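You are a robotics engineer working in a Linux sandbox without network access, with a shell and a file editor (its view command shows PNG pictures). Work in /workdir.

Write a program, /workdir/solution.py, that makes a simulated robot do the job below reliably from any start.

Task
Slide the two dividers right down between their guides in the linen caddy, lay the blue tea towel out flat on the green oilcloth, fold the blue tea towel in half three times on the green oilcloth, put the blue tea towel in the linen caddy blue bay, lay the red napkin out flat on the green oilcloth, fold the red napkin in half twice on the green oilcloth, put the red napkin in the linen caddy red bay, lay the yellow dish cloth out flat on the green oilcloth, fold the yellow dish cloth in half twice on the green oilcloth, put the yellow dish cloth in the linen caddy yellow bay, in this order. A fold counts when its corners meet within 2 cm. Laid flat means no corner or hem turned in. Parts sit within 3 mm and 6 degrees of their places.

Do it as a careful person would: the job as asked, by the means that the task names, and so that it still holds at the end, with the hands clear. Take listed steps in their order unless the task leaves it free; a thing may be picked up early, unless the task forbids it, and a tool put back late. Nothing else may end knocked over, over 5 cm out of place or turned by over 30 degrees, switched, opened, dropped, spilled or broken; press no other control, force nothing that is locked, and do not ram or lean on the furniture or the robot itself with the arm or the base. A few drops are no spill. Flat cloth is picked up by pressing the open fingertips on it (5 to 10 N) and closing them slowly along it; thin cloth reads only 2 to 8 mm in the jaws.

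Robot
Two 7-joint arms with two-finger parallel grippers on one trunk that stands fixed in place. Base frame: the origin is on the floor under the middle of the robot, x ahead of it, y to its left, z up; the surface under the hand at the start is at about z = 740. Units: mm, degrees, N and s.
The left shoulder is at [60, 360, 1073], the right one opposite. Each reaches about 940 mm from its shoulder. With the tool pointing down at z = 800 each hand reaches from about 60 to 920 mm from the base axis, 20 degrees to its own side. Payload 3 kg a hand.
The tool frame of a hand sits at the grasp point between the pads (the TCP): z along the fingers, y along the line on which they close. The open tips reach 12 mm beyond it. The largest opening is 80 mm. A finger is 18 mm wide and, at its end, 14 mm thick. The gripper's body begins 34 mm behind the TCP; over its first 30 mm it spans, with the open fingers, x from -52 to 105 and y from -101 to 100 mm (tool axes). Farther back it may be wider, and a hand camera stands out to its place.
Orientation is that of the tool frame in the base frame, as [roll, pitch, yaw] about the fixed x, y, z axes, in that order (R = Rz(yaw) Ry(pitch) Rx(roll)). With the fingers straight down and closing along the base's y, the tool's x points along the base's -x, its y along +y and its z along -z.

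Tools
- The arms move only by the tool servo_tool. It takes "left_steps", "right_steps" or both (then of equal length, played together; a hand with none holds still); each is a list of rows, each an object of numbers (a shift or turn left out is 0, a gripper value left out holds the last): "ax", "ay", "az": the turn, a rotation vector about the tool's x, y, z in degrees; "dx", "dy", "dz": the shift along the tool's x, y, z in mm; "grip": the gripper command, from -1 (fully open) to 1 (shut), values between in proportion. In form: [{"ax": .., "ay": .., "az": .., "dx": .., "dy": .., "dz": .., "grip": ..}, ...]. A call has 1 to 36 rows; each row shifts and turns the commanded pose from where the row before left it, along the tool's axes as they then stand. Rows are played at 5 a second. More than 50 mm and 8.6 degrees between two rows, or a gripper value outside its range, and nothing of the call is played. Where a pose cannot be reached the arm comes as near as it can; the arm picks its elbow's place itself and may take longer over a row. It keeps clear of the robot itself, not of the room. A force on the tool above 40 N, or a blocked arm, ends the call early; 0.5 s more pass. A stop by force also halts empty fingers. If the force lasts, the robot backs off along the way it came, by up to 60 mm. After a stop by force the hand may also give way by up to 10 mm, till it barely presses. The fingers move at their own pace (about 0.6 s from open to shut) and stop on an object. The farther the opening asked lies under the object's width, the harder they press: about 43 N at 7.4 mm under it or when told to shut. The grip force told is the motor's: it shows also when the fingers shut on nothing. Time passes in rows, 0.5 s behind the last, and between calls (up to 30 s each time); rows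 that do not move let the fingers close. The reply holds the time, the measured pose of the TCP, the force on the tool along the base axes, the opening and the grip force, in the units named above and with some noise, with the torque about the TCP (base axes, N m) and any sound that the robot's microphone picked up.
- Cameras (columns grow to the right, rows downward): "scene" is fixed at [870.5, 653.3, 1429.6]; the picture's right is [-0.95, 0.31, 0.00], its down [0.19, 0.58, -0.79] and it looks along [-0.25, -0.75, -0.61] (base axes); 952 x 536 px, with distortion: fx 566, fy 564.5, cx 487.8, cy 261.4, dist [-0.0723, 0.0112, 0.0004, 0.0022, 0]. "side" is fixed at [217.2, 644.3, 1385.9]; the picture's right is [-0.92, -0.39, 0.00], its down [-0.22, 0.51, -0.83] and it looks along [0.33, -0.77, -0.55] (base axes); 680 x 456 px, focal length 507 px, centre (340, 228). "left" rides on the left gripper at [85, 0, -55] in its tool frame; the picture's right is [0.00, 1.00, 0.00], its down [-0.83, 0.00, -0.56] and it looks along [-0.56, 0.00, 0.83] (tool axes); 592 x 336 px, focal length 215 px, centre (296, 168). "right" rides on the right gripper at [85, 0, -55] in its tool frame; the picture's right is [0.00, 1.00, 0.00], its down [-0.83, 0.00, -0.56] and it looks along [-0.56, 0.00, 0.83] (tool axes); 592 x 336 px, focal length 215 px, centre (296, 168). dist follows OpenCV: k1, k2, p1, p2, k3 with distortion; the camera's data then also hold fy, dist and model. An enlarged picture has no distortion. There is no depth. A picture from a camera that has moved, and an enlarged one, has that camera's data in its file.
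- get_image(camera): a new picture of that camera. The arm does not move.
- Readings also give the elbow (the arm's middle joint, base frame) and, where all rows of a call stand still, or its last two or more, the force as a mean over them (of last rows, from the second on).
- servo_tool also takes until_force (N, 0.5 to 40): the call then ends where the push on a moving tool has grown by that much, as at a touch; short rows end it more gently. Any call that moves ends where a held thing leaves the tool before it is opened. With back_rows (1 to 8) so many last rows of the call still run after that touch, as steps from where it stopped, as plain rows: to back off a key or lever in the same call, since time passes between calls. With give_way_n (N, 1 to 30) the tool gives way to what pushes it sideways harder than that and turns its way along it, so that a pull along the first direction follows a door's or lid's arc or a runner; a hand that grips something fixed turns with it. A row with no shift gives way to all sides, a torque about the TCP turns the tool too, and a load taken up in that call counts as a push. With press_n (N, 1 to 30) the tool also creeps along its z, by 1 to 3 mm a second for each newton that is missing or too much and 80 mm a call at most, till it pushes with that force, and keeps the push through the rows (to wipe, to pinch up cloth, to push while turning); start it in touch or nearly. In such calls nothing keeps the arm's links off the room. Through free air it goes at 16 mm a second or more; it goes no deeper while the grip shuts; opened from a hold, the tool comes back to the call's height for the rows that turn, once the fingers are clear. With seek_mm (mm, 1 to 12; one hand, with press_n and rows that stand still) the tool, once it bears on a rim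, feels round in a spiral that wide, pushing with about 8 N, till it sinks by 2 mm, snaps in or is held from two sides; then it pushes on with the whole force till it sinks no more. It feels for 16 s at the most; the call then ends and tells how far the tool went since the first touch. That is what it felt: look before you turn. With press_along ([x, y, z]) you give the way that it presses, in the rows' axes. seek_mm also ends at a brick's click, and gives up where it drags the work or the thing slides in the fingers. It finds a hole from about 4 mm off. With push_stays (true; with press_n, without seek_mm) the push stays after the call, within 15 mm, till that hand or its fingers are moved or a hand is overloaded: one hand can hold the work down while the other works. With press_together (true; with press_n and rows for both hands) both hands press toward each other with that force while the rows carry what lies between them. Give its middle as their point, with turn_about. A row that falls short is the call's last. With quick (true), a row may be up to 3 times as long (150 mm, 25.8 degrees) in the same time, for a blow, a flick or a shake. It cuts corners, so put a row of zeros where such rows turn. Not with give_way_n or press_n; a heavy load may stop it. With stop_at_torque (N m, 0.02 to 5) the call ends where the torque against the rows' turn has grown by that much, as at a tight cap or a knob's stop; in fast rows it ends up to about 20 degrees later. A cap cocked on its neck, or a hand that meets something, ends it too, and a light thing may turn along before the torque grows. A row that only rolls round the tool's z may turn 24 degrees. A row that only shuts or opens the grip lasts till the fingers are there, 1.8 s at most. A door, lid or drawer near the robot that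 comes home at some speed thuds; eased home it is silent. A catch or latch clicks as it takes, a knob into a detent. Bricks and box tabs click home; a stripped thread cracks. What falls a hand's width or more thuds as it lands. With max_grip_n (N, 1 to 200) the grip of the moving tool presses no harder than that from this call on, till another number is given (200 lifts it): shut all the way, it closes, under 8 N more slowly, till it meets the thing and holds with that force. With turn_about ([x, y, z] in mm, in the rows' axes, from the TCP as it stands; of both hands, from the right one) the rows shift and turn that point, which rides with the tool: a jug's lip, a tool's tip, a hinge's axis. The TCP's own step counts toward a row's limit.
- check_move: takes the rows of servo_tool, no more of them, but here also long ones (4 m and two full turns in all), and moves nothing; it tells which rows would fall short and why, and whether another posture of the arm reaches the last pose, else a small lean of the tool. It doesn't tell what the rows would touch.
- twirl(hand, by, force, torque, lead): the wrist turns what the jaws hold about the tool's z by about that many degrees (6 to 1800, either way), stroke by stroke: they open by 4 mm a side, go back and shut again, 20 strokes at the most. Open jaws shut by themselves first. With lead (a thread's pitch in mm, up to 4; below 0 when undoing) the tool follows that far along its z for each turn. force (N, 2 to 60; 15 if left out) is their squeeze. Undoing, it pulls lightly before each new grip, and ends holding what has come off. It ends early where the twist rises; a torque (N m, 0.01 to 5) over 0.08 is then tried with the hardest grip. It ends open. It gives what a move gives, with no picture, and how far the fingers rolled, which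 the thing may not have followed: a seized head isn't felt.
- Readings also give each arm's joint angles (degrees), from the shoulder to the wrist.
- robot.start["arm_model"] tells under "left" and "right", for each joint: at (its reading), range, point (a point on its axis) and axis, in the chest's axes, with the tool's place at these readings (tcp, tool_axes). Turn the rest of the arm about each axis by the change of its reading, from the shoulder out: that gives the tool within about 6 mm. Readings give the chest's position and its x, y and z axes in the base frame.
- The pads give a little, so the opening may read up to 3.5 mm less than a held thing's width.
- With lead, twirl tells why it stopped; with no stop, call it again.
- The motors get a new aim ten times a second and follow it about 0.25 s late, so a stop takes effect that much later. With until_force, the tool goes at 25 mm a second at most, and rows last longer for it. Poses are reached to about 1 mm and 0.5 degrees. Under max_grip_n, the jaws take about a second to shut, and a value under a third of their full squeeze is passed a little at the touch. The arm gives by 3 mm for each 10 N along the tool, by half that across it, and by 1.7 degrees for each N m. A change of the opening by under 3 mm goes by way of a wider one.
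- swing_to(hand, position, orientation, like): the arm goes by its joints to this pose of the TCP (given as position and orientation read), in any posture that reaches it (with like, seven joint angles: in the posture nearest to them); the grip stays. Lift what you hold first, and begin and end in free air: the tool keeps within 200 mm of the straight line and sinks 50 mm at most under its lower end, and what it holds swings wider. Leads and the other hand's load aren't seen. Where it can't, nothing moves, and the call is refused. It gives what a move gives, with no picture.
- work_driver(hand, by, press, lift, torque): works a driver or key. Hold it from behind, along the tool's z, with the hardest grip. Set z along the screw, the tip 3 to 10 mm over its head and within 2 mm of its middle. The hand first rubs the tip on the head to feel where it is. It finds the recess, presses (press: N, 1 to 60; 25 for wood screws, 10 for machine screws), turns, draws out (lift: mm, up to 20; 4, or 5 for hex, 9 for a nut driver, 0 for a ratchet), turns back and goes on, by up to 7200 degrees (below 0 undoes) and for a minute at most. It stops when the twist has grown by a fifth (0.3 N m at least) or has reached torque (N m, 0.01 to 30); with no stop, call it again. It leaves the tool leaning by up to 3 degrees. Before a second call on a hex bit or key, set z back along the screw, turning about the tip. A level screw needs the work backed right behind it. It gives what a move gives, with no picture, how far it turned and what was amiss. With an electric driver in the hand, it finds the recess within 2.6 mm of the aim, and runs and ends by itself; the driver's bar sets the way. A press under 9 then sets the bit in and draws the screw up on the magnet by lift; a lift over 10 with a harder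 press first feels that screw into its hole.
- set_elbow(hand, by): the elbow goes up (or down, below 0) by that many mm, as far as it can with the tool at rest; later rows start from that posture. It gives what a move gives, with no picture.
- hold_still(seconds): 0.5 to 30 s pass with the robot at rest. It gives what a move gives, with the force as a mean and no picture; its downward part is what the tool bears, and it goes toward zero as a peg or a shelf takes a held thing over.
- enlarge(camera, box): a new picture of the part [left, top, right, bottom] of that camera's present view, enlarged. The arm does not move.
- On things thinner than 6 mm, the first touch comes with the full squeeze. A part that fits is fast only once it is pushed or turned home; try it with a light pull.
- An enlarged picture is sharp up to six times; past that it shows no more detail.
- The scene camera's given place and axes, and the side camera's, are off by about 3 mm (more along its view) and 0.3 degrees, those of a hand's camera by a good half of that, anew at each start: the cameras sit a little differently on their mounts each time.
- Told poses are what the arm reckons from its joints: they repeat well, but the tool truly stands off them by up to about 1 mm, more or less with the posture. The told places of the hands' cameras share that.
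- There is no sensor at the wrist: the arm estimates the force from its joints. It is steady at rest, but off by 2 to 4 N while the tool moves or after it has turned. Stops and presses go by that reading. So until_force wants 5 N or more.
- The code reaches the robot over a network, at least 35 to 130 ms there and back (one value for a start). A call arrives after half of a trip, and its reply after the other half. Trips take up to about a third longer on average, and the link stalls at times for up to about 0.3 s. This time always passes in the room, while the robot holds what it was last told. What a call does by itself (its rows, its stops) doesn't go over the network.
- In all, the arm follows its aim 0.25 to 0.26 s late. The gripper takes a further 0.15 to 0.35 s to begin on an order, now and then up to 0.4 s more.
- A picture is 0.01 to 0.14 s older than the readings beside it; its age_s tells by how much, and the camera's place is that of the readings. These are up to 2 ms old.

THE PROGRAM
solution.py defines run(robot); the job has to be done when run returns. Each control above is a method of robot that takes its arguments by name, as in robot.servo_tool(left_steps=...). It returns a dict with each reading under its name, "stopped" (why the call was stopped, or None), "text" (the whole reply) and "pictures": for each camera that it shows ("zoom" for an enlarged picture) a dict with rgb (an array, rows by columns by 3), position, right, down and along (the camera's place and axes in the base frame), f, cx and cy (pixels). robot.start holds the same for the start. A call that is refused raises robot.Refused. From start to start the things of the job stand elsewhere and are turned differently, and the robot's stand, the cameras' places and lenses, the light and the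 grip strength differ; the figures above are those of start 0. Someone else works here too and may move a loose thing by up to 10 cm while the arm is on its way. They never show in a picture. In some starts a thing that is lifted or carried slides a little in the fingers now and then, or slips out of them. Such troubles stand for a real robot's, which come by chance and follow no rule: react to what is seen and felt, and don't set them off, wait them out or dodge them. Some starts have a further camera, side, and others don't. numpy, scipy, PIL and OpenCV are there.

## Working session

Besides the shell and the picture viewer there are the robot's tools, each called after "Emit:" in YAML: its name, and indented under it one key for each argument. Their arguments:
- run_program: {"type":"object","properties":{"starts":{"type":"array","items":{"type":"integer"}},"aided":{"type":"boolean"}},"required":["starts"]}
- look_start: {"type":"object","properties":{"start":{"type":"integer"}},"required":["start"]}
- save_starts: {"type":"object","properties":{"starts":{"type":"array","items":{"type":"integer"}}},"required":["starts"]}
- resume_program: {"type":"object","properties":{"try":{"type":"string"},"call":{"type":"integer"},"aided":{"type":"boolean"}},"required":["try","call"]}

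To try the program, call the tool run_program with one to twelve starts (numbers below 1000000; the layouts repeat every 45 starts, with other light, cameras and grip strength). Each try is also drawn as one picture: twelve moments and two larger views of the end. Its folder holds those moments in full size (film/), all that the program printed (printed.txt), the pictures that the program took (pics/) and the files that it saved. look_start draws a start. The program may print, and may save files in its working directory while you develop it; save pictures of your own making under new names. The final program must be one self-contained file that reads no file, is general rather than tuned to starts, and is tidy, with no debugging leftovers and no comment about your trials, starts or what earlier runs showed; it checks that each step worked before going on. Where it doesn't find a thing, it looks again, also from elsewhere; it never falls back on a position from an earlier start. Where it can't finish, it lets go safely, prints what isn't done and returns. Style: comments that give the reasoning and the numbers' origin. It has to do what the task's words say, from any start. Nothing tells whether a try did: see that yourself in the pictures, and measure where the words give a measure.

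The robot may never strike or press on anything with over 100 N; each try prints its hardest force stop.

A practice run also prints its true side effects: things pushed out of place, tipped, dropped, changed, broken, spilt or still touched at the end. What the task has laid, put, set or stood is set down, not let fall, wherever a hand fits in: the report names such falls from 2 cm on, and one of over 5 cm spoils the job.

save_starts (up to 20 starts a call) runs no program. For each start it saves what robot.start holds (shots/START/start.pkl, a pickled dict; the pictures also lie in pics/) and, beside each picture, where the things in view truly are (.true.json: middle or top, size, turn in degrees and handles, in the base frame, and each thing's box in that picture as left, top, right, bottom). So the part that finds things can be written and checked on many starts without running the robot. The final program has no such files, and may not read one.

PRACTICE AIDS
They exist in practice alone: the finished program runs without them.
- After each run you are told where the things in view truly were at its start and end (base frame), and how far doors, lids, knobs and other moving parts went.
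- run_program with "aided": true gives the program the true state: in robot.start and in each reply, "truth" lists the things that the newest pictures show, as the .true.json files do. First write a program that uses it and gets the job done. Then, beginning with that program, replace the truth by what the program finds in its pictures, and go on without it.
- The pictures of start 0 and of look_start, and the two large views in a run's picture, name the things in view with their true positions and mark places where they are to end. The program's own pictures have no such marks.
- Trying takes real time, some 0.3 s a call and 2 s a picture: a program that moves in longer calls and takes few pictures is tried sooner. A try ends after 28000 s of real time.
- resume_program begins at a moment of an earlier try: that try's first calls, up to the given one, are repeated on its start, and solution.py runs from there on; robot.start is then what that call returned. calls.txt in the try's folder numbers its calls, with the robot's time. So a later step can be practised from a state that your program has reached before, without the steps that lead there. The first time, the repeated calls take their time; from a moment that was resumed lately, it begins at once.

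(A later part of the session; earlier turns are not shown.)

```bash
cd /workdir && cat src/40_shape.py src/50_bench.py
```

```text
# ---------------------------------------------------------------------------------------------
# What the outline of a cloth tells
# ---------------------------------------------------------------------------------------------

# ways: the directions of its two edges, away from it; runs: how far each stays straight;
# blunt: how far the outline stays behind the point where those edges would meet.
Vertex = namedtuple("Vertex", "xy angle ways runs blunt index")


def evenly(ring):
    """A closed outline, lightly smoothed, with a point at every millimetre."""
    ring = ndimage.gaussian_filter1d(ring, 1.2, axis=0, mode="wrap")
    ring = np.vstack([ring, ring[:1]])
    way = np.r_[0, np.cumsum(np.linalg.norm(np.diff(ring, axis=0), axis=1))]
    steps = np.arange(0, way[-1], 1.0)
    return np.stack([np.interp(steps, way, ring[:, 0]), np.interp(steps, way, ring[:, 1])], -1)


def line_through(points):
    """The middle of the points and their direction, from the first toward the last."""
    middle = points.mean(0)
    way = np.linalg.svd(points - middle, full_matrices=False)[2][0]
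    return middle, way * np.sign(way @ (points[-1] - points[0]) + 1e-9)


def straight_run(points):
    """How many of the points keep close to their chord; a hem waves by 2 to 3 mm."""
    for count in range(16, len(points), 4):
        chord = unit(points[count] - points[0])
        if np.abs((points[:count] - points[0]) @ left_of(chord)).max() > 2.5 + 0.012 * count:
            return count - 4
    return len(points)


def vertices_of(ring):
    """The convex corners of an anticlockwise outline."""
    ahead, behind = np.roll(ring, -16, 0) - ring, ring - np.roll(ring, 16, 0)
    turn = wrap(np.degrees(np.arctan2(*ahead.T[::-1]) - np.arctan2(*behind.T[::-1])))
    found = []
    for index in np.flatnonzero((turn > 28) & (turn == ndimage.maximum_filter1d(turn, 33, mode="wrap"))):
        lines, runs = [], []
        for sense in (1, -1):
            points = ring[(index + sense * np.arange(6, min(520, len(ring) // 2))) % len(ring)]
            run = straight_run(points)
            lines.append(line_through(points[:int(np.clip(run - 6, 12, 70))]))
            runs.append(run + 3)
        (p, u), (q, v) = lines
        angle = math.degrees(math.acos(np.clip(u @ v, -1, 1)))
        meet = p + u * ((q - p) @ left_of(v)) / (u @ left_of(v)) if 25 < angle < 165 else ring[index]
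        blunt = np.linalg.norm(ring[np.arange(index - 12, index + 13) % len(ring)] - meet, axis=1).min()
        found.append(Vertex(meet if blunt < 6 else ring[index], angle, (u, v), runs, blunt, index))
    return found


def inward(vertex):
    """The bisector, into the cloth; the first edge runs anticlockwise, with the cloth on its left."""
    return toward(heading(vertex.ways[0]) + vertex.angle / 2)


def squareness(vertex):
    """From 0 to 1: how much this looks like one of the cloth's own corners, lying free."""
    return float(np.clip(1.6 - abs(vertex.angle - 90) / 9, 0, 1) * np.clip(2.0 - vertex.blunt / 4, 0, 1)
                 * np.clip((min(vertex.runs) - 12) / 36, 0, 1))


# A place to pinch: a point of the outline, the way from it into the cloth, and by how many
# degrees the jaws may close off that way.
Hold = namedtuple("Hold", "xy inward slack")
# Two places to spread a cloth by; hem: the length of the side whose ends they are, if they are.
Pair = namedtuple("Pair", "worth holds hem")


def tip_hold(vertex):
    return Hold(vertex.xy, inward(vertex), 60)


def hem_hold(ring, vertex, edge, way, along=13.0):
    """Across an edge that leaves a vertex by `way`; a whole finger's width lies on the cloth."""
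    point = ring[np.linalg.norm(ring - vertex.xy - way * along, axis=1).argmin()]
    return Hold(point, left_of(way) * (1, -1)[edge], 20)


def pairs_of(ring, vertices, cloth, last_holds):
    """The pairs worth trying. Hung from two neighbouring corners, a cloth falls open. Hung from a
    corner and any other point, it lies folded once, along a line through that corner, and one of
    that corner's hems then shows in full in the outline, with a right angle at its other end.
    So the best bet is a straight edge as long as a side that ends in a right angle. The edge
    between the last holds is a fold, and what trailed farthest behind them is a corner."""
    behind = {v.index: 0.0 for v in vertices}
    if len(last_holds) == 2:
        depths = [abs((v.xy - last_holds[0]) @ left_of(unit(last_holds[1] - last_holds[0]))) for v in vertices]
        behind = {v.index: depth / max(max(depths), 100.0) for v, depth in zip(vertices, depths)}
    pairs = []
    for u, v in itertools.permutations(vertices, 2):
        length, way = dist(u.xy, v.xy), unit(v.xy - u.xy)
        if length < 170:
            continue
        stretch = ring[np.arange(u.index + 30, u.index + max((v.index - u.index) % len(ring) - 30, 31)) % len(ring)]
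        straight = np.clip(2.0 - np.abs((stretch - u.xy) @ left_of(way)).max() / (8 + 0.03 * length), 0, 1)
        side = cloth.width if length < 1.05 * cloth.width else cloth.length
        square = sorted([squareness(u) * (u.ways[0] @ way > 0.95), squareness(v) * (v.ways[1] @ way < -0.95)])
        trailing = max(behind[u.index], behind[v.index])
        stale = len(last_holds) == 2 and trailing < 0.3
        if straight > 0 and length < 1.05 * side and not stale:
            whole = length > 0.84 * side
            sure = min(1.0, 0.2 + 0.55 * square[1] + 0.15 * square[0] + 0.4 * trailing ** 2) * straight
            gain = (1.0 if whole else 0.85 * length / side) * (1.0 if side == cloth.length else 0.8)
            holds = [hem_hold(ring, end, edge, sense * way) if end.angle > 72 and whole else tip_hold(end)
                     for edge, (end, sense) in enumerate(((u, 1), (v, -1)))]
            pairs.append(Pair(0.3 + 0.7 * sure * gain, holds, side if whole else None))
        if u.index < v.index:
            # Held by opposite corners, a square lies doubled with no corner free to take.
            doubles = cloth.length == cloth.width and length > 1.25 * cloth.width
            worth = 0.2 + 0.08 * (squareness(u) + squareness(v)) + 0.2 * length / cloth.length + 0.1 * trailing
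            pairs.append(Pair(worth - 0.2 * doubles - 0.3 * stale, [tip_hold(u), tip_hold(v)], None))
    for u, v in itertools.permutations(vertices, 2):
        for edge in (0, 1):
            if squareness(u) > 0.4 and u.runs[edge] > 85 and dist(u.xy, v.xy) > 1.15 * cloth.width:
                pairs.append(Pair(0.48 + 0.05 * squareness(v), [hem_hold(ring, u, edge, u.ways[edge], 70), tip_hold(v)], None))
    return pairs


class Frame:
    """The four straight sides that an outline would have without its dents. Corner k lies
    between the sides k - 1 and k; side 0 is the far one, then come left, near and right."""

    def __init__(self, ring):
        centre, size, angle = cv2.minAreaRect(ring.astype(np.float32))
        self.ring = ring
        self.normals, self.offsets = [], []
        for side in range(4):
            normal = toward(wrap(angle, 0, 90) + 90 * side)
            depth, along = ((ring - centre) @ np.array([normal, left_of(normal)]).T).T
            chosen = (depth > 0.5 * depth.max()) & (np.abs(along) < 0.8 * along.max())
            for slack in (12, 6, 3, 3):
                slope, offset = np.polyfit(along[chosen], depth[chosen], 1)
                chosen &= depth > offset + slope * along - slack
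            self.normals.append(unit(normal - slope * left_of(normal)))
            self.offsets.append(self.normals[-1] @ (centre + offset * normal))
        self.corners = np.array([np.linalg.solve([self.normals[k - 1], self.normals[k]],
                                                 [self.offsets[k - 1], self.offsets[k]]) for k in range(4)])
        self.centre = self.corners.mean(0)
        self.lengths = np.linalg.norm(np.roll(self.corners, -1, 0) - self.corners, axis=1)

    def missing(self, points):
        """How far the outline stays inside these points of the frame."""
        contour = self.ring.astype(np.float32)
        return np.array([max(0.0, -cv2.pointPolygonTest(contour, tuple(map(float, p)), True)) for p in points])

    def along(self, side, shares):
        first, second = self.corners[side], self.corners[(side + 1) % 4]
        return first + np.outer(shares, second - first)

    def dent(self, side):
        """The deepest dent in a side, away from its corners, and where it is."""
        points = self.along(side, np.linspace(0.15, 0.85, 15))
        depths = self.missing(points)
        return depths.max(), points[depths.argmax()]

    @property
    def skew(self):
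        return abs(dist(*self.corners[::2]) - dist(*self.corners[1::2]))


# ---------------------------------------------------------------------------------------------
# The table: where the oilcloth and the cloths are, and where the hands may go
# ---------------------------------------------------------------------------------------------

# Sizes as the cloths measure in a picture when they lie flat.
Cloth = namedtuple("Cloth", "name colour length width folds")
CLOTHS = (Cloth("blue tea towel", "blue", 418.0, 298.0, 3),
          Cloth("red napkin", "red", 298.0, 298.0, 2),
          Cloth("yellow dish cloth", "yellow", 258.0, 258.0, 2))


def green(tints):
    """Only the oilcloth has less red and less blue than green, in any light."""
    return (tints[..., 0] < -0.08) & (tints[..., 1] < -0.05)


def dyed(tints, on_green):
    """Which cloth each cell shows, by its tint against the oilcloth's. Wood reads about
    (0.42, 0), so on the bare table red and yellow have to stand out further."""
    red, blue = np.moveaxis(tints, -1, 0)
    return {"blue": (blue > 0.18) & (red < 0.36),
            "red": (red > np.where(on_green, 0.45, 0.7)) & (blue > -0.05),
            "yellow": (red > 0.2) & (red < 0.62) & (blue < np.where(on_green, 0.05, -0.15))}


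class Sight:
    """One cloth as it lies: its outline, and how far each place is from the other things."""

    def __init__(self, grid, mask, blocked):
        self.grid, self.mask = grid, mask
        self.area = float(mask.sum()) * grid.cell ** 2
        self.ring = evenly(grid.outline(mask))
        self.vertices = vertices_of(self.ring)
        self.clearance = ndimage.distance_transform_edt(~blocked) * grid.cell

    def room(self, points):
        return self.grid.read(self.clearance, np.atleast_2d(points)).min()


class Bench:
    CRUISE = TOUCH + 100.0                  # the hand's underside clears everything on the table
    HIGH_EDGE = TABLE + 58.0                # the dividers stand 52 mm over the table

    def __init__(self, robot):
        self.arms = Arms(robot)
        self.middle = self.half = None      # of the oilcloth
        self.caddy_edge = None              # the y at which the caddy begins
        self.stand = None                   # the middle of the dividers' stand
        self.white = {}                     # the oilcloth's tint in each hand's camera

    def zoom(self, hand, points):
        """An enlarged picture, from a hand's camera, of the part that holds these points."""
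        pixels = hand_camera(self.arms.stance(hand)).pixels(points)
        box = np.r_[np.clip(pixels.min(0), 0, (560, 316)), np.clip(pixels.max(0), (32, 20), (592, 336))]
        reply = self.arms.call("enlarge", camera=hand, box=[int(edge) for edge in box])
        return Picture(reply["pictures"]["zoom"])

    def find_oilcloth(self):
        """Looks from high over the middle of the arms' reach, then again from over what it found."""
        guesses = [vec(520, 0), vec(520, -180), vec(660, 0), vec(400, 0), vec(520, 180)]
        for _ in range(8):
            guess = guesses.pop(0)
            self.arms.move({hand: eased_reach(hand, viewpoint(guess + (0, SIDE[hand] * 190), 490))
                            for hand in HANDS}, gap=80)
            grid = Grid(guess, (330, 460), 1.5)
            tints, mask = {}, np.zeros(grid.shape, bool)
            for hand in HANDS:
                colours, seen = self.zoom(hand, grid.corners(TABLE)).sample(grid.points(TABLE))
                tints[hand] = tint(cv2.GaussianBlur(colours, (0, 0), 1.0))
                tints[hand][~seen] = 0.0
                mask |= green(tints[hand])
            mask = opened(mask, 3)
            if mask.sum() * grid.cell ** 2 > 4e4:
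                low, high = np.percentile(grid.xy[mask & largest(mask)], (0.5, 99.5), axis=0)
                middle, half = (low + high) / 2, (high - low) / 2 + 1.5
                if abs(middle[0] - guess[0]) < 25 and abs(middle[1] - guess[1]) < 120:
                    self.middle, self.half = middle, half
                    self.white = {hand: np.median(t[mask & green(t)], axis=0) for hand, t in tints.items()}
                    return
                guesses.insert(0, middle)
            if not guesses:
                break
        raise Trouble("the oilcloth was not found")

    def lookout(self, hand):
        """Where a hand waits, with all of the oilcloth in its camera's view."""
        return eased_reach(hand, viewpoint(self.middle + (0, SIDE[hand] * 190), 450))

    def aside(self, hand):
        """Where a hand leaves the whole oilcloth to the other; the right one has a wall beside it."""
        return viewpoint(self.middle + (-30, 380 if hand == "left" else -320), 480)

    def withdraw(self):
        """Both hands rise, open and go to their lookouts; if they hinder each other, they part first."""
        for attempt in range(4):
            now = self.arms.stances()
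            apart = unit(now["left"].xy - now["right"].xy) * 25.0 * attempt
            legs = [{hand: eased_reach(hand, stance.moved(SIDE[hand] * apart).level(max(stance.spot[2], self.CRUISE)))
                     for hand, stance in now.items()}]
            goal = {hand: self.lookout(hand) for hand in HANDS}
            if attempt:
                legs += [{hand: goal[hand]} for hand in (HANDS if attempt % 2 else HANDS[::-1])]
            if all(dist(now[hand].spot, goal[hand].spot) < 5 and self.arms.gap(hand) > 75 for hand in HANDS):
                break
            try:
                tracks = self.arms.route([(leg, 550.0) for leg in legs + [goal]])
                low = [any(track[row].spot[2] < self.CRUISE - 1 for track in tracks.values())
                       for row in range(len(tracks["left"]))]
                self.arms.follow(tracks, np.where(low, max(map(self.arms.gap, HANDS)), 80).clip(0, 80))
                break
            except Trouble as trouble:
                say('WITHDRAW', trouble)                                                    #DBG
                if attempt == 3:
                    raise trouble
        for hand in HANDS:
            self.arms.raise_elbow(hand)

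    def see(self, cloth, hands=HANDS, centre=None, height=TABLE + 2.0):
        """The cloth as these hands' cameras see it from where they are, or None. What stands up
        from the table is seen displaced, each camera its own way; only what all see is kept."""
        grid = Grid(self.middle if centre is None else centre, (250, 290))
        offset = grid.xy - self.middle
        on_green = (np.abs(offset) < self.half - 3).all(-1)
        # The table ends 15 mm before the oilcloth; the stand's corners lie 67 mm from its middle.
        barred = (grid.xy[..., 1] < self.caddy_edge) | (offset[..., 0] < -self.half[0] - 22)
        near_stand = np.linalg.norm(grid.xy - self.stand, axis=-1) < 67
        mine, others = ~barred, np.zeros(grid.shape, bool)
        plans = []                                                                          #DBG
        for hand in hands:
            colours, seen = self.zoom(hand, grid.corners(TABLE)).sample(grid.points(height))
            plans.append(colours.clip(0, 255).astype(np.uint8))                             #DBG
            masks = dyed(tint(cv2.GaussianBlur(colours, (0, 0), 0.8)) - self.white[hand], on_green & ~near_stand)
            mine &= closed(opened(masks.pop(cloth.colour) & seen & ~barred, 1), 2)
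            for mask in masks.values():
                others |= opened(mask & seen, 3)
        mine = largest(mine)
        if mine.sum() < 0.06 * cloth.length * cloth.width:
            return None
        sight = Sight(grid, mine, barred | near_stand | (others & ~grown(mine, 6)))
        dbg_sight(self, cloth, sight, plans)                                                #DBG
        return sight

    def look(self, cloth):
        self.withdraw()
        return self.see(cloth)

    def fits(self, hand, stance):
        """In reach, with the hand's body clear of the table and of the caddy."""
        rim = stance.carry(HAND_RIM)
        over_caddy = rim[:, 1] < self.caddy_edge + 8
        return reaches(hand, stance) and (rim[:, 2] > np.where(over_caddy, self.HIGH_EDGE, TABLE + 18)).all()
```

```bash
cd /workdir && cat src/60_spread.py
```

```text
# ---------------------------------------------------------------------------------------------
# Laying a cloth out flat
# ---------------------------------------------------------------------------------------------

# stance: with the open tips just over the cloth; inward: the way to the finger that stands still.
Grasp = namedtuple("Grasp", "stance inward cost")
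JAWS = 44.0                                 # the opening for a pinch
BITE = 38.0                                 # how much of an edge it takes up, as a loop in the jaws


def skimming(stance, gap, clearance):
    """The stance at the height where its lowest finger tip clears the table by so much."""
    tips = stance.carry([[x, y, 12] for x in (-7, 7) for y in (-gap / 2 - 11, gap / 2 + 11)])
    return stance.moved(UP * (TABLE + clearance - tips[:, 2].min()))


class Spreader:
    def __init__(self, bench):
        self.bench, self.arms = bench, bench.arms
        self.chance = np.random.default_rng(0)      # varies the choice when one keeps failing
        self.last_holds = []

    # ----- pinching

    def grasps(self, hand, hold, sight):
        """The ways in which a hand can pinch a hold, the easiest first."""
        centre = hold.xy + hold.inward * (BITE - JAWS / 2)
        easy = heading(outward(hand, centre)) - SIDE[hand] * 35
        found = []
        for off in (0, 20, -20, 40, -40, 60, -60):
            way = turned(hold.inward, off)
            if abs(off) > hold.slack or sight.room(centre + np.outer((-29, 0, 29), way)) < 13:
                continue
            for yaw in (wrap(heading(way) + 90, easy), wrap(heading(way) - 90, easy)):
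                for pitch in (0, 10, -10, 20, -20):
                    stance = skimming(Stance(at(centre, TOUCH), yaw, pitch * toward(yaw)), JAWS, LAYER)
                    if self.bench.fits(hand, stance) and self.bench.fits(hand, stance.moved(way * JAWS / 2)):
                        found.append(Grasp(stance, way, abs(off) / 25 + abs(yaw - easy) / 90 + abs(pitch) / 12))
                        break
        return sorted(found, key=lambda grasp: grasp.cost)

    def close_on(self, grasps, jaws, press):
        """Presses and closes slowly. The hand shifts so that the inner finger stands still and
        holds the cloth; otherwise two hands would pull it out of each other's jaws."""
        self.arms.grip(grasps, [jaws] * 2, press_n=press)
        now = self.arms.stances(grasps)
        gaps = [jaws - step for step in (3.5, 7, 10.5, 14, 18, 22, 27, 33)] + [0, 0]
        stopped = self.arms.play({hand: [now[hand].moved(grasp.inward * (jaws - gap) / 2) for gap in gaps]
                                  for hand, grasp in grasps.items()}, gaps, press_n=press)
        say('pinch', [f"{h[0]} z{now[h].spot[2] - 752:.1f}>{self.arms.stance(h).spot[2] - 752:.1f} g{self.arms.gap(h)}" for h in grasps])   #DBG
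        if stopped:
            raise Trouble(stopped)

    def holding(self, hand):
        return 0.9 < self.arms.gap(hand) < 25

    def pinch(self, grasps):
        """Takes hold, and returns the stances. Shut on nothing, the jaws read 0; where they read
        6 mm or more, the cloth stands edgewise between them and will not bear a pull."""
        stances = {hand: grasp.stance for hand, grasp in grasps.items()}
        over = {hand: eased_reach(hand, stance.level(self.bench.CRUISE)) for hand, stance in stances.items()}
        self.arms.follow(self.arms.route([(over, 550), (each(stances, lambda s: s.moved(UP * 30)), 350),
                                          (each(stances, lambda s: s.moved(UP * 6)), 120)]), JAWS)
        self.close_on(grasps, JAWS, 7)
        first = [self.arms.gap(h) for h in grasps]                                          #DBG
        jammed = [hand for hand in grasps if self.arms.gap(hand) > 6]
        if jammed:
            self.arms.follow({hand: [self.arms.stance(hand).moved(UP * 4)] * 4 for hand in jammed})
            jammed = [hand for hand in jammed if self.arms.gap(hand) > 6]
        second = [self.arms.gap(h) for h in grasps]                                         #DBG
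        again = {hand: grasp for hand, grasp in grasps.items() if hand in jammed or not self.holding(hand)}
        if again:
            deeper = {hand: grasp.stance.moved(grasp.inward * 5) for hand, grasp in again.items()}
            self.arms.grip(again, [JAWS + 10])
            self.arms.move(each(self.arms.stances(again), lambda s: s.moved(UP * 25)),
                           each(deeper, lambda s: s.moved(UP * 25)), each(deeper, lambda s: s.moved(UP * 6)), speed=150)
            self.close_on(again, JAWS + 10, 9)
        rec('pinch', first=first, second=second, last=[self.arms.gap(h) for h in grasps])  #DBG
        if not all(map(self.holding, grasps)):
            raise Trouble("the pinch missed")
        return self.arms.stances(grasps)

    def let_go(self):
        """Ends a move that went wrong: what is still held is lowered onto the oilcloth first."""
        for hand in HANDS:
            stance = self.arms.stance(hand)
            if self.holding(hand) and stance.spot[2] > TOUCH + 30:
                try:
                    if self.holding(OTHER[hand]):
                        self.arms.grip([OTHER[hand]], [JAWS])
                    self.arms.move({OTHER[hand]: self.bench.aside(OTHER[hand])}, speed=300)
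                    goal = self.bench.middle + (0, SIDE[hand] * 40)
                    over = eased_reach(hand, Stance(at(goal, max(stance.spot[2], TOUCH + 200)), -SIDE[hand] * 30))
                    self.arms.move({hand: over}, {hand: eased_reach(hand, Stance(at(goal, TOUCH + 35), over.yaw))}, speed=250)
                except Trouble as trouble:
                    say('LETGO', trouble)                                                   #DBG
                    continue
        self.arms.grip(HANDS, [JAWS])
        self.last_holds = []

    # ----- with one hand

    def drape(self, cloth, sight, hands=HANDS, noise=0.2):
        """Lifts the cloth by one tip and trails it across the oilcloth: that draws it out, with a
        corner at the trailing end, and gives two hands room to work."""
        choices = []
        for vertex, hand in itertools.product(sight.vertices, hands):
            # Off the oilcloth, only the side of a heap that faces it is known to be free.
            beyond = max(0.0, vertex.xy[1] - max(sight.ring[:, 1].mean() + 30, self.bench.middle[1] + self.bench.half[1]))
            for grasp in self.grasps(hand, tip_hold(vertex), sight)[:1]:
                worth = 2 * squareness(vertex) - vertex.angle / 90 - 0.3 * grasp.cost - beyond / 5
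                choices.append((worth + self.chance.normal(0, noise), hand, grasp))
        if not choices or max(choice[0] for choice in choices) < -4:
            depth = ndimage.distance_transform_edt(sight.mask)
            inside = sight.grid.xy[np.unravel_index(depth.argmax(), depth.shape)]
            choices = [(-grasp.cost, hand, grasp) for hand in hands for angle in (0, 90)
                       for grasp in self.grasps(hand, Hold(inside - 16 * toward(angle), toward(angle), 40), sight)[:1]]
        if not choices:
            raise Trouble(f"the {cloth.name} is out of reach")
        _, hand, grasp = max(choices, key=lambda choice: choice[0])
        dbg_draw({hand: grasp}, 'drape')                                                    #DBG
        self.arms.move({OTHER[hand]: self.bench.aside(OTHER[hand])}, speed=550)
        held = self.pinch({hand: grasp})[hand]
        drop = 0.9 * math.hypot(cloth.length, cloth.width)
        yaw = -SIDE[hand] * 30 + self.chance.uniform(-40, 40)
        start = Stance(at(self.bench.middle + (40, SIDE[hand] * 165), TABLE + drop), yaw)
        end = Stance(at(self.bench.middle + (-50, -SIDE[hand] * 180), TOUCH + 12), yaw)
        for goal, seconds in ((held.level(TABLE + 0.9 * drop), 1.4), (start, 1.4), (end, 2.4)):
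            self.arms.glide({hand: eased_reach(hand, goal, 20)}, seconds)
        self.arms.grip([hand], [JAWS])
        self.last_holds = []

    # ----- with two hands

    def abreast(self, yaws, x, z, width):
        """Both hands side by side over the oilcloth, their cameras outward. Next to the caddy
        the right hand leans, which lifts its camera over the rim."""
        stances = {}
        for hand in HANDS:
            # Right of the oilcloth is the caddy; on its left the other cloths may reach onto it.
            y = self.bench.middle[1] - 8 + SIDE[hand] * width / 2
            lean = -12.0 * np.clip((self.bench.caddy_edge + 135 - y) / 15, 0, 1)
            stances[hand] = eased_reach(hand, Stance(vec(x, y, z), yaws[hand], (0, lean)))
        return stances

    @staticmethod
    def wheeled(start, goal, share):
        """Between two places of both hands, turning about their middle so that they keep apart."""
        stances = {hand: start[hand].blend(goal[hand], share) for hand in HANDS}
        old, new = (ends["left"].xy - ends["right"].xy for ends in (start, goal))
        line = toward(heading(old) + wrap(heading(new) - heading(old)) * share)
        line *= np.interp(share, (0, 1), (np.linalg.norm(old), np.linalg.norm(new)))
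        middle = (stances["left"].xy + stances["right"].xy) / 2
        return {hand: eased_reach(hand, stance.moved(middle + SIDE[hand] * line / 2 - stance.xy))
                for hand, stance in stances.items()}

    @staticmethod
    def hanging_yaws(stances):
        """The yaws that keep both holds untwisted once the hands are abreast, as far as the hands'
        bodies allow, and how many degrees are left over."""
        twist = wrap(90 - heading(stances["left"].xy - stances["right"].xy))
        wanted = {hand: SIDE[hand] * (stance.yaw + twist) for hand, stance in stances.items()}
        least = 45 if dist(stances["left"].xy, stances["right"].xy) > 240 else 70
        yaws = {hand: float(np.clip(yaw, -180 + least, -least)) for hand, yaw in wanted.items()}
        return ({hand: SIDE[hand] * yaws[hand] for hand in HANDS},
                sum(abs(yaws[hand] - wanted[hand]) for hand in HANDS))

    def workable(self, grasps):
        """Whether the arms stay apart on the way to these grasps, in them and on the way up."""
        down = {hand: grasp.stance for hand, grasp in grasps.items()}
        shut = {hand: grasp.stance.moved(grasp.inward * JAWS / 2) for hand, grasp in grasps.items()}
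        if min(room_between(down), room_between(shut)) < 24:
            return False
        aloft = self.abreast(self.hanging_yaws(shut)[0], self.bench.middle[0], TOUCH + 300,
                             dist(shut["left"].xy, shut["right"].xy))
        ways = [{hand: self.bench.lookout(hand).blend(down[hand].level(self.bench.CRUISE), share) for hand in HANDS}
                for share in (0.5, 0.75)] + [self.wheeled(shut, aloft, share) for share in (0.33, 0.66, 1)]
        return min(map(room_between, ways)) > 14

    def choose(self, pairs, sight, noise):
        """The best pair that the hands can take, with their grasps, or None."""
        best, best_worth = None, 0.0
        ranked = sorted(((pair.worth + self.chance.normal(0, noise), pair) for pair in pairs), key=lambda p: -p[0])
        for worth, pair in ranked[:14]:
            if worth < best_worth:
                break
            choices = []
            for left, right in (pair.holds, pair.holds[::-1]):
                twist = abs(wrap(90 - heading(left.xy - right.xy)))
                if twist < 115:
                    for both in itertools.product(self.grasps("left", left, sight)[:5], self.grasps("right", right, sight)[:5]):
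                        grasps = dict(zip(HANDS, both))
                        wring = self.hanging_yaws(each(grasps, lambda grasp: grasp.stance))[1]
                        choices.append((worth - 0.02 * (both[0].cost + both[1].cost + twist / 60 + wring / 30), grasps))
            for worth, grasps in sorted(choices, key=lambda choice: -choice[0])[:12]:
                if worth > best_worth and self.workable(grasps):
                    best, best_worth = (pair, grasps), worth
        return best

    def spread(self, cloth, pair, grasps):
        """Lifts the cloth by two holds, pulls it taut and trails it onto the oilcloth, toward the robot."""
        middle, half = self.bench.middle, self.bench.half
        held = self.pinch(grasps)
        yaws = self.hanging_yaws(held)[0]
        width = dist(held["left"].xy, held["right"].xy)

        def hanging_length():
            if pair.hem:
                return cloth.length + cloth.width - pair.hem - BITE / 2
            # The wider the holds are apart, the nearer they are to a diagonal, and the less hangs.
            return float(np.clip(cloth.length + cloth.width - width - 30, 0.72 * cloth.width, cloth.length + 20))

        up = {hand: eased_reach(hand, stance.moved(UP * 110)) for hand, stance in held.items()}
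        self.arms.glide(up, 0.8)
        top = TOUCH + hanging_length() + 35
        aloft = self.abreast(yaws, middle[0] + 30, top, width - 4)
        self.arms.trace(lambda share: self.wheeled(up, aloft, share), 1.8)
        # The hands part till the cloth pulls back, and no farther than the oilcloth has room for.
        widest = min(pair.hem + 5 if pair.hem else math.hypot(cloth.length, cloth.width), 2 * half[1] - 60)
        if widest > width:
            taut = self.abreast(yaws, middle[0] + 30, top, widest)
            self.arms.play(self.arms.route([(taut, 40)]), until_force=6)
        say('taut', [self.arms.gap(h) for h in HANDS], round(dist(*[s.xy for s in self.arms.stances().values()])))   #DBG
        if not all(map(self.holding, HANDS)):
            raise Trouble("the cloth slipped out")
        width = dist(*[stance.xy for stance in self.arms.stances().values()]) - 6
        length = hanging_length()
        # The hem meets the table at a shallow angle and is drawn on, or it would be tucked under.
        centre = np.clip(520, middle[0] - 20, middle[0] + 5)
        last = max(centre - length / 2 + BITE - 12, middle[0] - half[0] + 45)
        first = min(last + length + 55, middle[0] + half[0] + 10)
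        top, low = TOUCH + length + 15, TOUCH + opt('low', 4, 6)
        self.arms.glide(self.abreast(yaws, first, top, width), 1.2)
        self.arms.trace(lambda share: self.abreast(yaws, first + (last - first) * share,
                                                   np.interp(share, (0, 0.22, 1), (top, top - 42, low)), width), opt('pace', 1.8, 2.8))
        self.release(vec(-1, 0), LAYER if pair.hem else 2 * LAYER, opt('release', 0, 1, 1, 2, 2) if pair.hem else 2)
        self.last_holds = [self.abreast(yaws, last, low, width)[hand].xy for hand in HANDS]

    def release(self, onward, thickness, mode, hands=HANDS):
        """Opens and brushes on over the edge, which the pinch has left standing up."""
        now = self.arms.stances(hands)
        if mode == 0:                                                                       #DBG
            return self.arms.grip(hands, [JAWS])                                            #DBG
        gap = 28.0 if mode == 2 else 40.0
        if mode == 1:
            self.arms.grip(hands, [gap])
        steps = [(7, 14), (14, 28), (14, 28)] * (mode == 2) + [(gap / 2 + s, gap) for s in range(-10 if mode == 1 else 12, 50, 12)]
        self.arms.follow({hand: [skimming(eased_reach(hand, stance.moved(onward * shift), 12), opening, thickness + 2.0)
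                                 for shift, opening in steps] for hand, stance in now.items()},
                         [opening for _, opening in steps])

    # ----- smoothing

    def brush(self, sight, strokes, thickness=LAYER):
        """Passes the shut tips along each stroke, 2 mm over the cloth: that lays down what stands
        up, where a touch would drag the cloth along."""
        for start, end in sorted(strokes, key=lambda stroke: -stroke[1][1]):
            points = [p for p in np.linspace(start, end, int(dist(start, end) / 14) + 2)]
            while len(points) > 2 and sight.room(points[-1]) < 16:
                points.pop()
            for hand, yaw, lean in itertools.product(HANDS if end[1] > self.bench.middle[1] else HANDS[::-1], (0, 90), (0, -12)):
                track = [skimming(eased_reach(hand, Stance(at(p, TOUCH), -SIDE[hand] * yaw, (0, lean)), 20), 0, thickness + 2.0)
                         for p in points]
                if sight.room(points) >= 16 and all(self.bench.fits(hand, stance) for stance in track):
                    break
            else:
                continue
            over = {hand: eased_reach(hand, track[0].level(self.bench.CRUISE - 30)), OTHER[hand]: self.bench.aside(OTHER[hand])}
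            legs = [(over, 550), ({hand: track[0].moved(UP * 12)}, 300), ({hand: track[0]}, 60)]
            legs += [({hand: stance}, 100) for stance in track[1:]] + [({hand: track[-1].moved(UP * 60)}, 300)]
            self.arms.follow(self.arms.route(legs), 0)

    @staticmethod
    def flaws(cloth, frame):
        """The strokes that would lay down what is missing from the outline, with how much that is."""
        found = []
        for corner, missing in zip(frame.corners, frame.missing(frame.corners)):
            if missing > 7:
                way = unit(corner - frame.centre)
                found.append((missing, corner - way * (2 * missing + 32), corner + way * 8))
        wanted = (cloth.length, cloth.width) if frame.lengths[0] > frame.lengths[1] else (cloth.width, cloth.length)
        for side, normal in enumerate(frame.normals):
            depth, point = frame.dent(side)
            if depth > 8:
                found.append((depth, point - normal * (2 * depth + 28), point + normal * 10))
            # A side that is too short has a hem turned in, or standing, at one of its ends.
            short = wanted[side % 2] - frame.lengths[side]
            if short > 12:
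                for end, way in zip(frame.along(side, (0, 1)), (-left_of(normal), left_of(normal))):
                    found.append((short, end - way * (short + 30) - normal * 16, end + way * (short + 5) - normal * 16))
        return found

    def lay_flat(self, cloth, rounds=30):
        """Returns the sight of the cloth once it lies flat on the oilcloth."""
        brushed, best_share, stuck = 0, 0.0, 0
        for _ in range(rounds):
            try:
                sight = self.bench.look(cloth)
                off = sight is None or (np.abs(sight.ring - self.bench.middle) > self.bench.half).any(-1).mean() > 0.5
                if off:
                    self.fetch(cloth)
                    continue
                share = sight.area / (cloth.length * cloth.width)
                stuck = 0 if share > min(best_share + 0.05, 0.75) else stuck + 1
                best_share = max(share, best_share)
                pairs = pairs_of(sight.ring, sight.vertices, cloth, self.last_holds)
                if share > 0.75:
                    frame = Frame(sight.ring)
                    flaws = self.flaws(cloth, frame)
                    lengthwise = cloth.length == cloth.width or frame.lengths[0] > frame.lengths[1]
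                    dbg_frame(frame, flaws)                                                 #DBG
                    if not flaws and lengthwise and frame.skew < 16:
                        dbg_draw({}, 'FLAT')                                                #DBG
                        return sight
                    if flaws and brushed < 1 and share > 0.84 and lengthwise:
                        brushed += 1
                        dbg_draw({}, 'brush', flaws)                                        #DBG
                        self.brush(sight, [flaw[1:] for flaw in flaws if flaw[0] < 45])
                        continue
                    pairs = self.side_pairs(cloth, sight, frame) + [pair._replace(worth=pair.worth - 0.3) for pair in pairs]
                brushed = 0
                choice = self.choose(pairs, sight, 0.02 + 0.03 * stuck) if stuck < 4 and share > 0.28 or stuck == 1 else None
                if choice:
                    dbg_draw(choice[1], f"{'A' if choice[0].hem else 'D'}{choice[0].worth:.2f}")   #DBG
                    self.spread(cloth, *choice)
                else:
                    self.drape(cloth, sight, noise=0.2 + 0.2 * stuck)
                    best_share = 0.0
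            except Trouble as trouble:
                say('TROUBLE', trouble); D.opt['trouble'] = str(trouble)[:60]               #DBG
                self.let_go()
        raise Trouble(f"the {cloth.name} could not be laid flat")

    @staticmethod
    def side_pairs(cloth, sight, frame):
        """For a cloth that lies nearly open: its sides, the soundest first. Trailing it by the far
        side also turns it over, which brings what is tucked under to the top."""
        missing = frame.missing(frame.corners)
        pairs = []
        for side, normal in enumerate(frame.normals):
            hem = min(cloth.length, cloth.width, key=lambda size: abs(size - frame.lengths[side]))
            if hem != cloth.length:
                continue
            ends = missing[[side, (side + 1) % 4]]
            holds = []
            for corner, gone, way in zip(frame.along(side, (0, 1)), ends, (left_of(normal), -left_of(normal))):
                point = corner + way * (13 + 1.3 * max(0.0, gone - 8))
                while frame.missing([point])[0] > 1 and dist(point, corner) < 150:
                    point = point - normal * 2
                holds.append(Hold(point, -normal, 0))
            worth = 1.3 + 0.25 * normal[0] - 0.008 * (ends.sum() + frame.dent(side)[0])
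            pairs.append(Pair(worth, holds, hem))
        return pairs

    def fetch(self, cloth):
        """Finds a cloth that lies beside the oilcloth, and drapes it over that."""
        middle, half = self.bench.middle, self.bench.half
        for hand, offset in (("left", (30, half[1] + 110)), ("left", (-70, half[1] + 180)), ("left", (180, half[1] + 150)),
                             ("right", (half[0], 0))):
            self.arms.move({OTHER[hand]: self.bench.aside(OTHER[hand]), hand: eased_reach(hand, viewpoint(middle + offset, 450, 0, 18))}, gap=80)
            sight = self.bench.see(cloth, [hand], middle + offset + (30, -30), TABLE + 10)
            if sight:
                return self.drape(cloth, sight, [hand])
        raise Trouble(f"the {cloth.name} was not found")
```

```bash
cd /workdir && cat dev/dbg.py dev/x_fold.py dev/e14.py
```

```text
import os, re, time, json, pickle, traceback
np.set_printoptions(precision=1,suppress=True,linewidth=200)
class D:
    truth=None; t0=time.time(); k=0; t=0; n=0; log=None; opt={}; last=None; frame=None
    start=int((re.findall(r'start(\d+)',os.getcwd()) or [0])[-1]); rng=np.random.default_rng([start,int((re.findall(r'runs/(\d+)',os.getcwd()) or [0])[-1])])
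def say(*a):
    if D.log is None: D.log=open('log.txt','w',buffering=1)
    print(f'[{D.n} t={D.t:.0f} r={time.time()-D.t0:.0f}]',*a,file=D.log)
def rec(kind,**k):
    with open('rec.jsonl','a') as f: f.write(json.dumps(dict(kind=kind,call=D.n,t=D.t,pic=D.k,**k),default=lambda x:np.asarray(x).tolist())+'\n')
def opt(key,*values):
    D.opt[key]=values[D.rng.integers(len(values))]; return D.opt[key]
def dbg_call(arms,tool,reply):
    D.n+=1; D.t=reply.get('time_s',D.t)
    if 'truth' in reply: D.truth=reply['truth']
    s=reply.get('stopped')
    if s and 'as much as' not in s: say('STOP',tool,re.sub(r'stopped in |; the comm.*|\(the readings.*','',s)[:110],*[np.round(reply.get(h+k)).astype(int).tolist() for h in HANDS for k in ('_position','_joint angles')])
    if tool=='servo_tool':
        for k,v in reply.items():
            if 'short' in k or 'sound' in k or 'heard' in k: say('NOTE',k,str(v)[:160])
def thing(name):
    t=[t for t in D.truth or [] if t['name']==name]; return t[0] if t else None
def own(name):
    t=thing(name); return np.zeros((0,3)) if t is None else np.array(t['own_corners'])
def tell(name):
    t=thing(name)
    return '' if t is None else f"own {[[int(x) for x in c] for c in t['own_corners']]} open {t['lies_open']} top {t['top_z']}".replace(', ',',')
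def snap(tag,rgb):
    D.k+=1; cv2.imwrite(f'v{D.k:03d}_{tag}.jpg',np.ascontiguousarray(rgb[:,:,::-1]),[cv2.IMWRITE_JPEG_QUALITY,90])
def dbg_sight(bench,cloth,sight,plans):
    D.last=(bench,cloth,sight,plans,thing(cloth.name)); D.frame=None; share=sight.area/cloth.length/cloth.width
    say('look',D.k+1,f'{share:.2f}',tell(cloth.name)); rec('look',name=cloth.colour,share=share,truth=thing(cloth.name),opt=D.opt); D.opt={}
def dbg_frame(frame,flaws):
    D.frame=frame; rec('frame',lengths=frame.lengths,corners=frame.corners,missing=frame.missing(frame.corners),dents=[frame.dent(k)[0] for k in range(4)],skew=frame.skew,flaws=len(flaws))
def dbg_draw(grasps,text,strokes=()):
    bench,cloth,s,plans,truth=D.last; g=s.grid; im=plans[0].copy(); px=lambda q:tuple(int(x) for x in g.cells(q[:2])[::-1]); D.opt['act']=text
    cv2.polylines(im,[np.int32([px(q) for q in s.ring])],True,(255,255,0),1)
    if D.frame is not None: cv2.polylines(im,[np.int32([px(q) for q in D.frame.corners])],True,(255,255,255),1)
    else:
        for v in s.vertices: cv2.putText(im,f'{v.angle:.0f}',px(v.xy-inward(v)*16+vec(5,-10)),0,0.6,(255,255,255) if squareness(v)<0.5 else (0,255,0),1+(squareness(v)>0.5))
    for c in truth['own_corners'] if truth else []: cv2.circle(im,px(c),5,(0,255,255) if c[2]<747 else (255,128,0),-1)
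    for h,p in grasps.items():
        p=getattr(p,'stance',p); d=left_of(toward(p.yaw)); cv2.line(im,px(p.xy-d*20),px(p.xy+d*20),(255,0,255) if h=='left' else (255,0,0),4)
    for f in strokes: cv2.arrowedLine(im,px(f[-2]),px(f[-1]),(0,255,0),2)
    cv2.putText(im,f'{s.area/cloth.length/cloth.width:.2f} {text}',(150,26),0,0.9,(255,255,255),2); snap('look',im)
    pickle.dump(dict(plans=[cv2.imencode('.jpg',p,[1,95])[1] for p in plans],ring=s.ring,origin=g.origin,truth=truth,O=bench.middle,name=cloth.name),open(f'look{D.k:03d}.pkl','wb'))
def closeup(b,sight,tag):
    lo,hi=sight.ring.min(0)-15,sight.ring.max(0)+15
    for h in HANDS: snap(tag,b.zoom(h,[[x,y,745] for x in (lo[0],hi[0]) for y in (lo[1],hi[1])]).rgb)
def tipshot(b,hands):
    for h in hands: snap('t',b.arms.call('enlarge',camera=h,box=[146,120,446,290])['pictures']['zoom']['rgb'])
def mid_fold(sp,cloth,F,layers):
    b,a=sp.bench,sp.arms; c=F.centre
    if layers==1:
        u=F.normals[0]-F.normals[2]; u=unit(u); L=(F.lengths[1]+F.lengths[3])/2; G=40; press=7; st={}
        for h,side in (('left',1),('right',3)):
            p=F.along(side,[0.5])[0]-F.normals[side]*(22 if F.lengths[0]>350 else 14); yaw=heading(left_of(u)*-SIDE[h])
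            for pitch in (0,-12,10,20):
                st[h]=skimming(Stance(at(p,TOUCH),yaw,pitch*toward(yaw)),G,2)
                if b.fits(h,st[h]): break
        d=vec(-1,0); steps=5
    else:
        u=unit(F.normals[1]-F.normals[3]); L=(F.lengths[0]+F.lengths[2])/2; G=opt('G',50,70); press=opt('press',7,14,22); steps=opt('steps',4,8)
        c=(F.along(0,[0.5])[0]+F.along(2,[0.5])[0])/2; st={'right':skimming(Stance(at(c,TOUCH),heading(u)-90),G,2*layers)}; d=vec(0,1); a.move({'left':b.aside('left')})
    dbg_draw(st,f'M{layers}'); hands=list(st)
    a.follow(a.route([(each(st,lambda s:s.level(b.CRUISE)),550),(each(st,lambda s:s.moved(UP*25)),350),(each(st,lambda s:s.moved(UP*6)),120)]),G)
    a.grip(hands,[G,G],press_n=press); a.grip(hands,[G-x for x in np.linspace(4,G*0.7,steps)]+[0,0],press_n=press); D.opt['gaps']=[a.gap(h) for h in hands]
    if not all(map(sp.holding,hands)): raise Trouble('fold pinch missed')
    H=L/2+15; turn=wrap(heading(d)-heading(u),0,180)
    def placed(mid,height,angle):
        return {h:eased_reach(h,Stance(at(mid+turned(x.xy-c,angle),TOUCH+height),x.yaw+angle,x.lean)) for h,x in st.items()}
    a.trace(lambda t:placed(c,5+(H-5)*t,0),1.4); b.zoom(hands[0],[[c[0]+x,c[1]+y,741] for x in (-120,120) for y in (-120,120)]); D.opt['up']=own(cloth.name); D.opt['upgap']=[a.gap(h) for h in hands]
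    run=opt('run',60,120); end=b.middle+vec(0,-8); e=end+d*(L/4-12 if layers>1 else L/4+10); s=e-d*(L/2+run-20)
    a.trace(lambda t:placed(c+(s-c)*t,H,turn*t),1.2); low=2*layers*2+3; k=run/dist(s,e)
    a.trace(lambda t:placed(s+(e-s)*t,np.interp(t,(0,k,1),(H,H-45,low)),turn),opt('pace',1.4,2.4)); D.opt.update(d=d,L=L,pad=e)
    sp.release(d,4*layers,2,hands)
def page_fold(sp,cloth,F,layers):
    b,a=sp.bench,sp.arms; bite=opt('bite',26,38); grasps={}; goals={}
    if layers==1:
        for h,k,t in (('left',1,2),('right',0,3)):
            n=F.normals[0]; side=-SIDE[h]*left_of(n)*(22 if F.lengths[0]>350 and h=='right' else 13); p=F.corners[k]+side-n*(bite-22); yaw=heading(-SIDE[h]*left_of(n))
            for pitch in (0,-12,10,20):
                s=skimming(Stance(at(p,TOUCH),yaw,pitch*toward(yaw)),44,2)
                if b.fits(h,s): break
            grasps[h]=Grasp(s,-n,0); goals[h]=F.corners[t]+side
        d=F.normals[2]
    else:
        n=F.normals[1]; p=F.along(1,[0.5])[0]-n*(bite-22); lean=opt('scoop',0.6,1.0)*math.degrees(math.atan(2*layers/55))
        s=skimming(Stance(at(p,TOUCH),heading(n)-90,-n*lean),44,2); grasps={'right':Grasp(s,-n,0)}; goals={'right':F.along(3,[0.5])[0]}; d=F.normals[3]; a.move({'left':b.aside('left')})
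    dbg_draw(grasps,f'P{layers}'); hands=list(grasps); held=sp.pinch(grasps); D.opt['gaps']=[a.gap(h) for h in hands]; tipshot(b,hands)
    short=opt('short',10,22); low=2*layers*2+3; arc=opt('arc',0.65,0.9); ends={h:Stance(at(goals[h]-d*short,TOUCH+low),held[h].yaw+wrap(heading(-d)-heading(n)),held[h].lean if layers==1 else (0,0)) for h in hands}
    span=np.mean([dist(held[h].xy,ends[h].xy) for h in hands])
    def curve(t):
        z=arc*span/2*(1-(math.hypot(2*t-1,0.15)-0.15)/(math.hypot(1,0.15)-0.15))*0.92
        return {h:eased_reach(h,held[h].blend(ends[h],t).moved(UP*z)) for h in hands}
    a.trace(curve,3.0); tipshot(b,hands); D.opt.update(d=d,pad=[ends[h].xy for h in hands],laid=own(cloth.name))
    sp.release(d,4*layers,opt('release',1,2),hands)
def folds(sp,cloth,sight):
    b=sp.bench
    for k in range(cloth.folds):
        layers=2**k; F=Frame(sight.ring); D.frame=F; before=own(cloth.name); a0=sight.area; how=opt('how','M','P')
        (mid_fold if how=='M' else page_fold)(sp,cloth,F,layers); o=dict(D.opt); sp.last_holds=[]
        sight=b.look(cloth); G=Frame(sight.ring); D.frame=G; closeup(b,sight,'f'); c=own(cloth.name)
        e=[round(x) for x in sorted(dist(c[i,:2],c[j,:2]) for i,j in itertools.combinations(range(4),2))]
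        rec('fold',name=cloth.colour,layers=layers,opt=o,before=before,after=c,errs=e,l0=F.lengths,l1=G.lengths,c0=F.corners,c1=G.corners,ratio=sight.area/a0,missing=G.missing(G.corners),top=thing(cloth.name)['top_z'])
        say('fold',how,layers,e,round(sight.area/a0,2))
        if not 0.42<sight.area/a0<0.64: break
    dbg_draw({},'done')
def main(robot):
    b=Bench(robot); a=b.arms; sp=Spreader(b); D.truth=robot.start.get('truth'); b.find_oilcloth(); b.caddy_edge=b.middle[1]-252
    a.call('get_image',camera='right'); b.stand=vec(*(thing('divider stand') or thing('divider'))['centre'][:2]); say('oil',b.middle,b.half,b.white)
    cloth=CLOTHS[{3:0,12:0,15:0,18:0,37:0,7:1,16:1,2:1,29:1,5:2,20:2,23:2}.get(D.start,D.start%3)]
    if cloth.colour!='blue':
        c=vec(*thing('blue tea towel')['centre']); a.move({'left':b.aside('left')}); s=Stance(at(c,760)); a.move({'right':s.level(850)},{'right':s},speed=250); sp.close_on({'right':Grasp(s,vec(0,0),0)},80,7)
        q=b.middle+(-90,-350); a.move({'right':s.level(1100)},{'right':Stance(at(q,1100))},{'right':Stance(at(q,840))}); a.grip(['right'],[80])
    while D.t<850:
        try:
            sight=sp.lay_flat(cloth,8); rec('flat')
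            try: folds(sp,cloth,sight)
            except Trouble as e: say('TROUBLE',e); rec('foldtrouble',opt=D.opt,why=str(e)); sp.let_go()
        except Trouble as e: say('GIVEUP',e); D.t+=10
def run(robot):
    try: main(robot)
    except Exception: say(traceback.format_exc())
```

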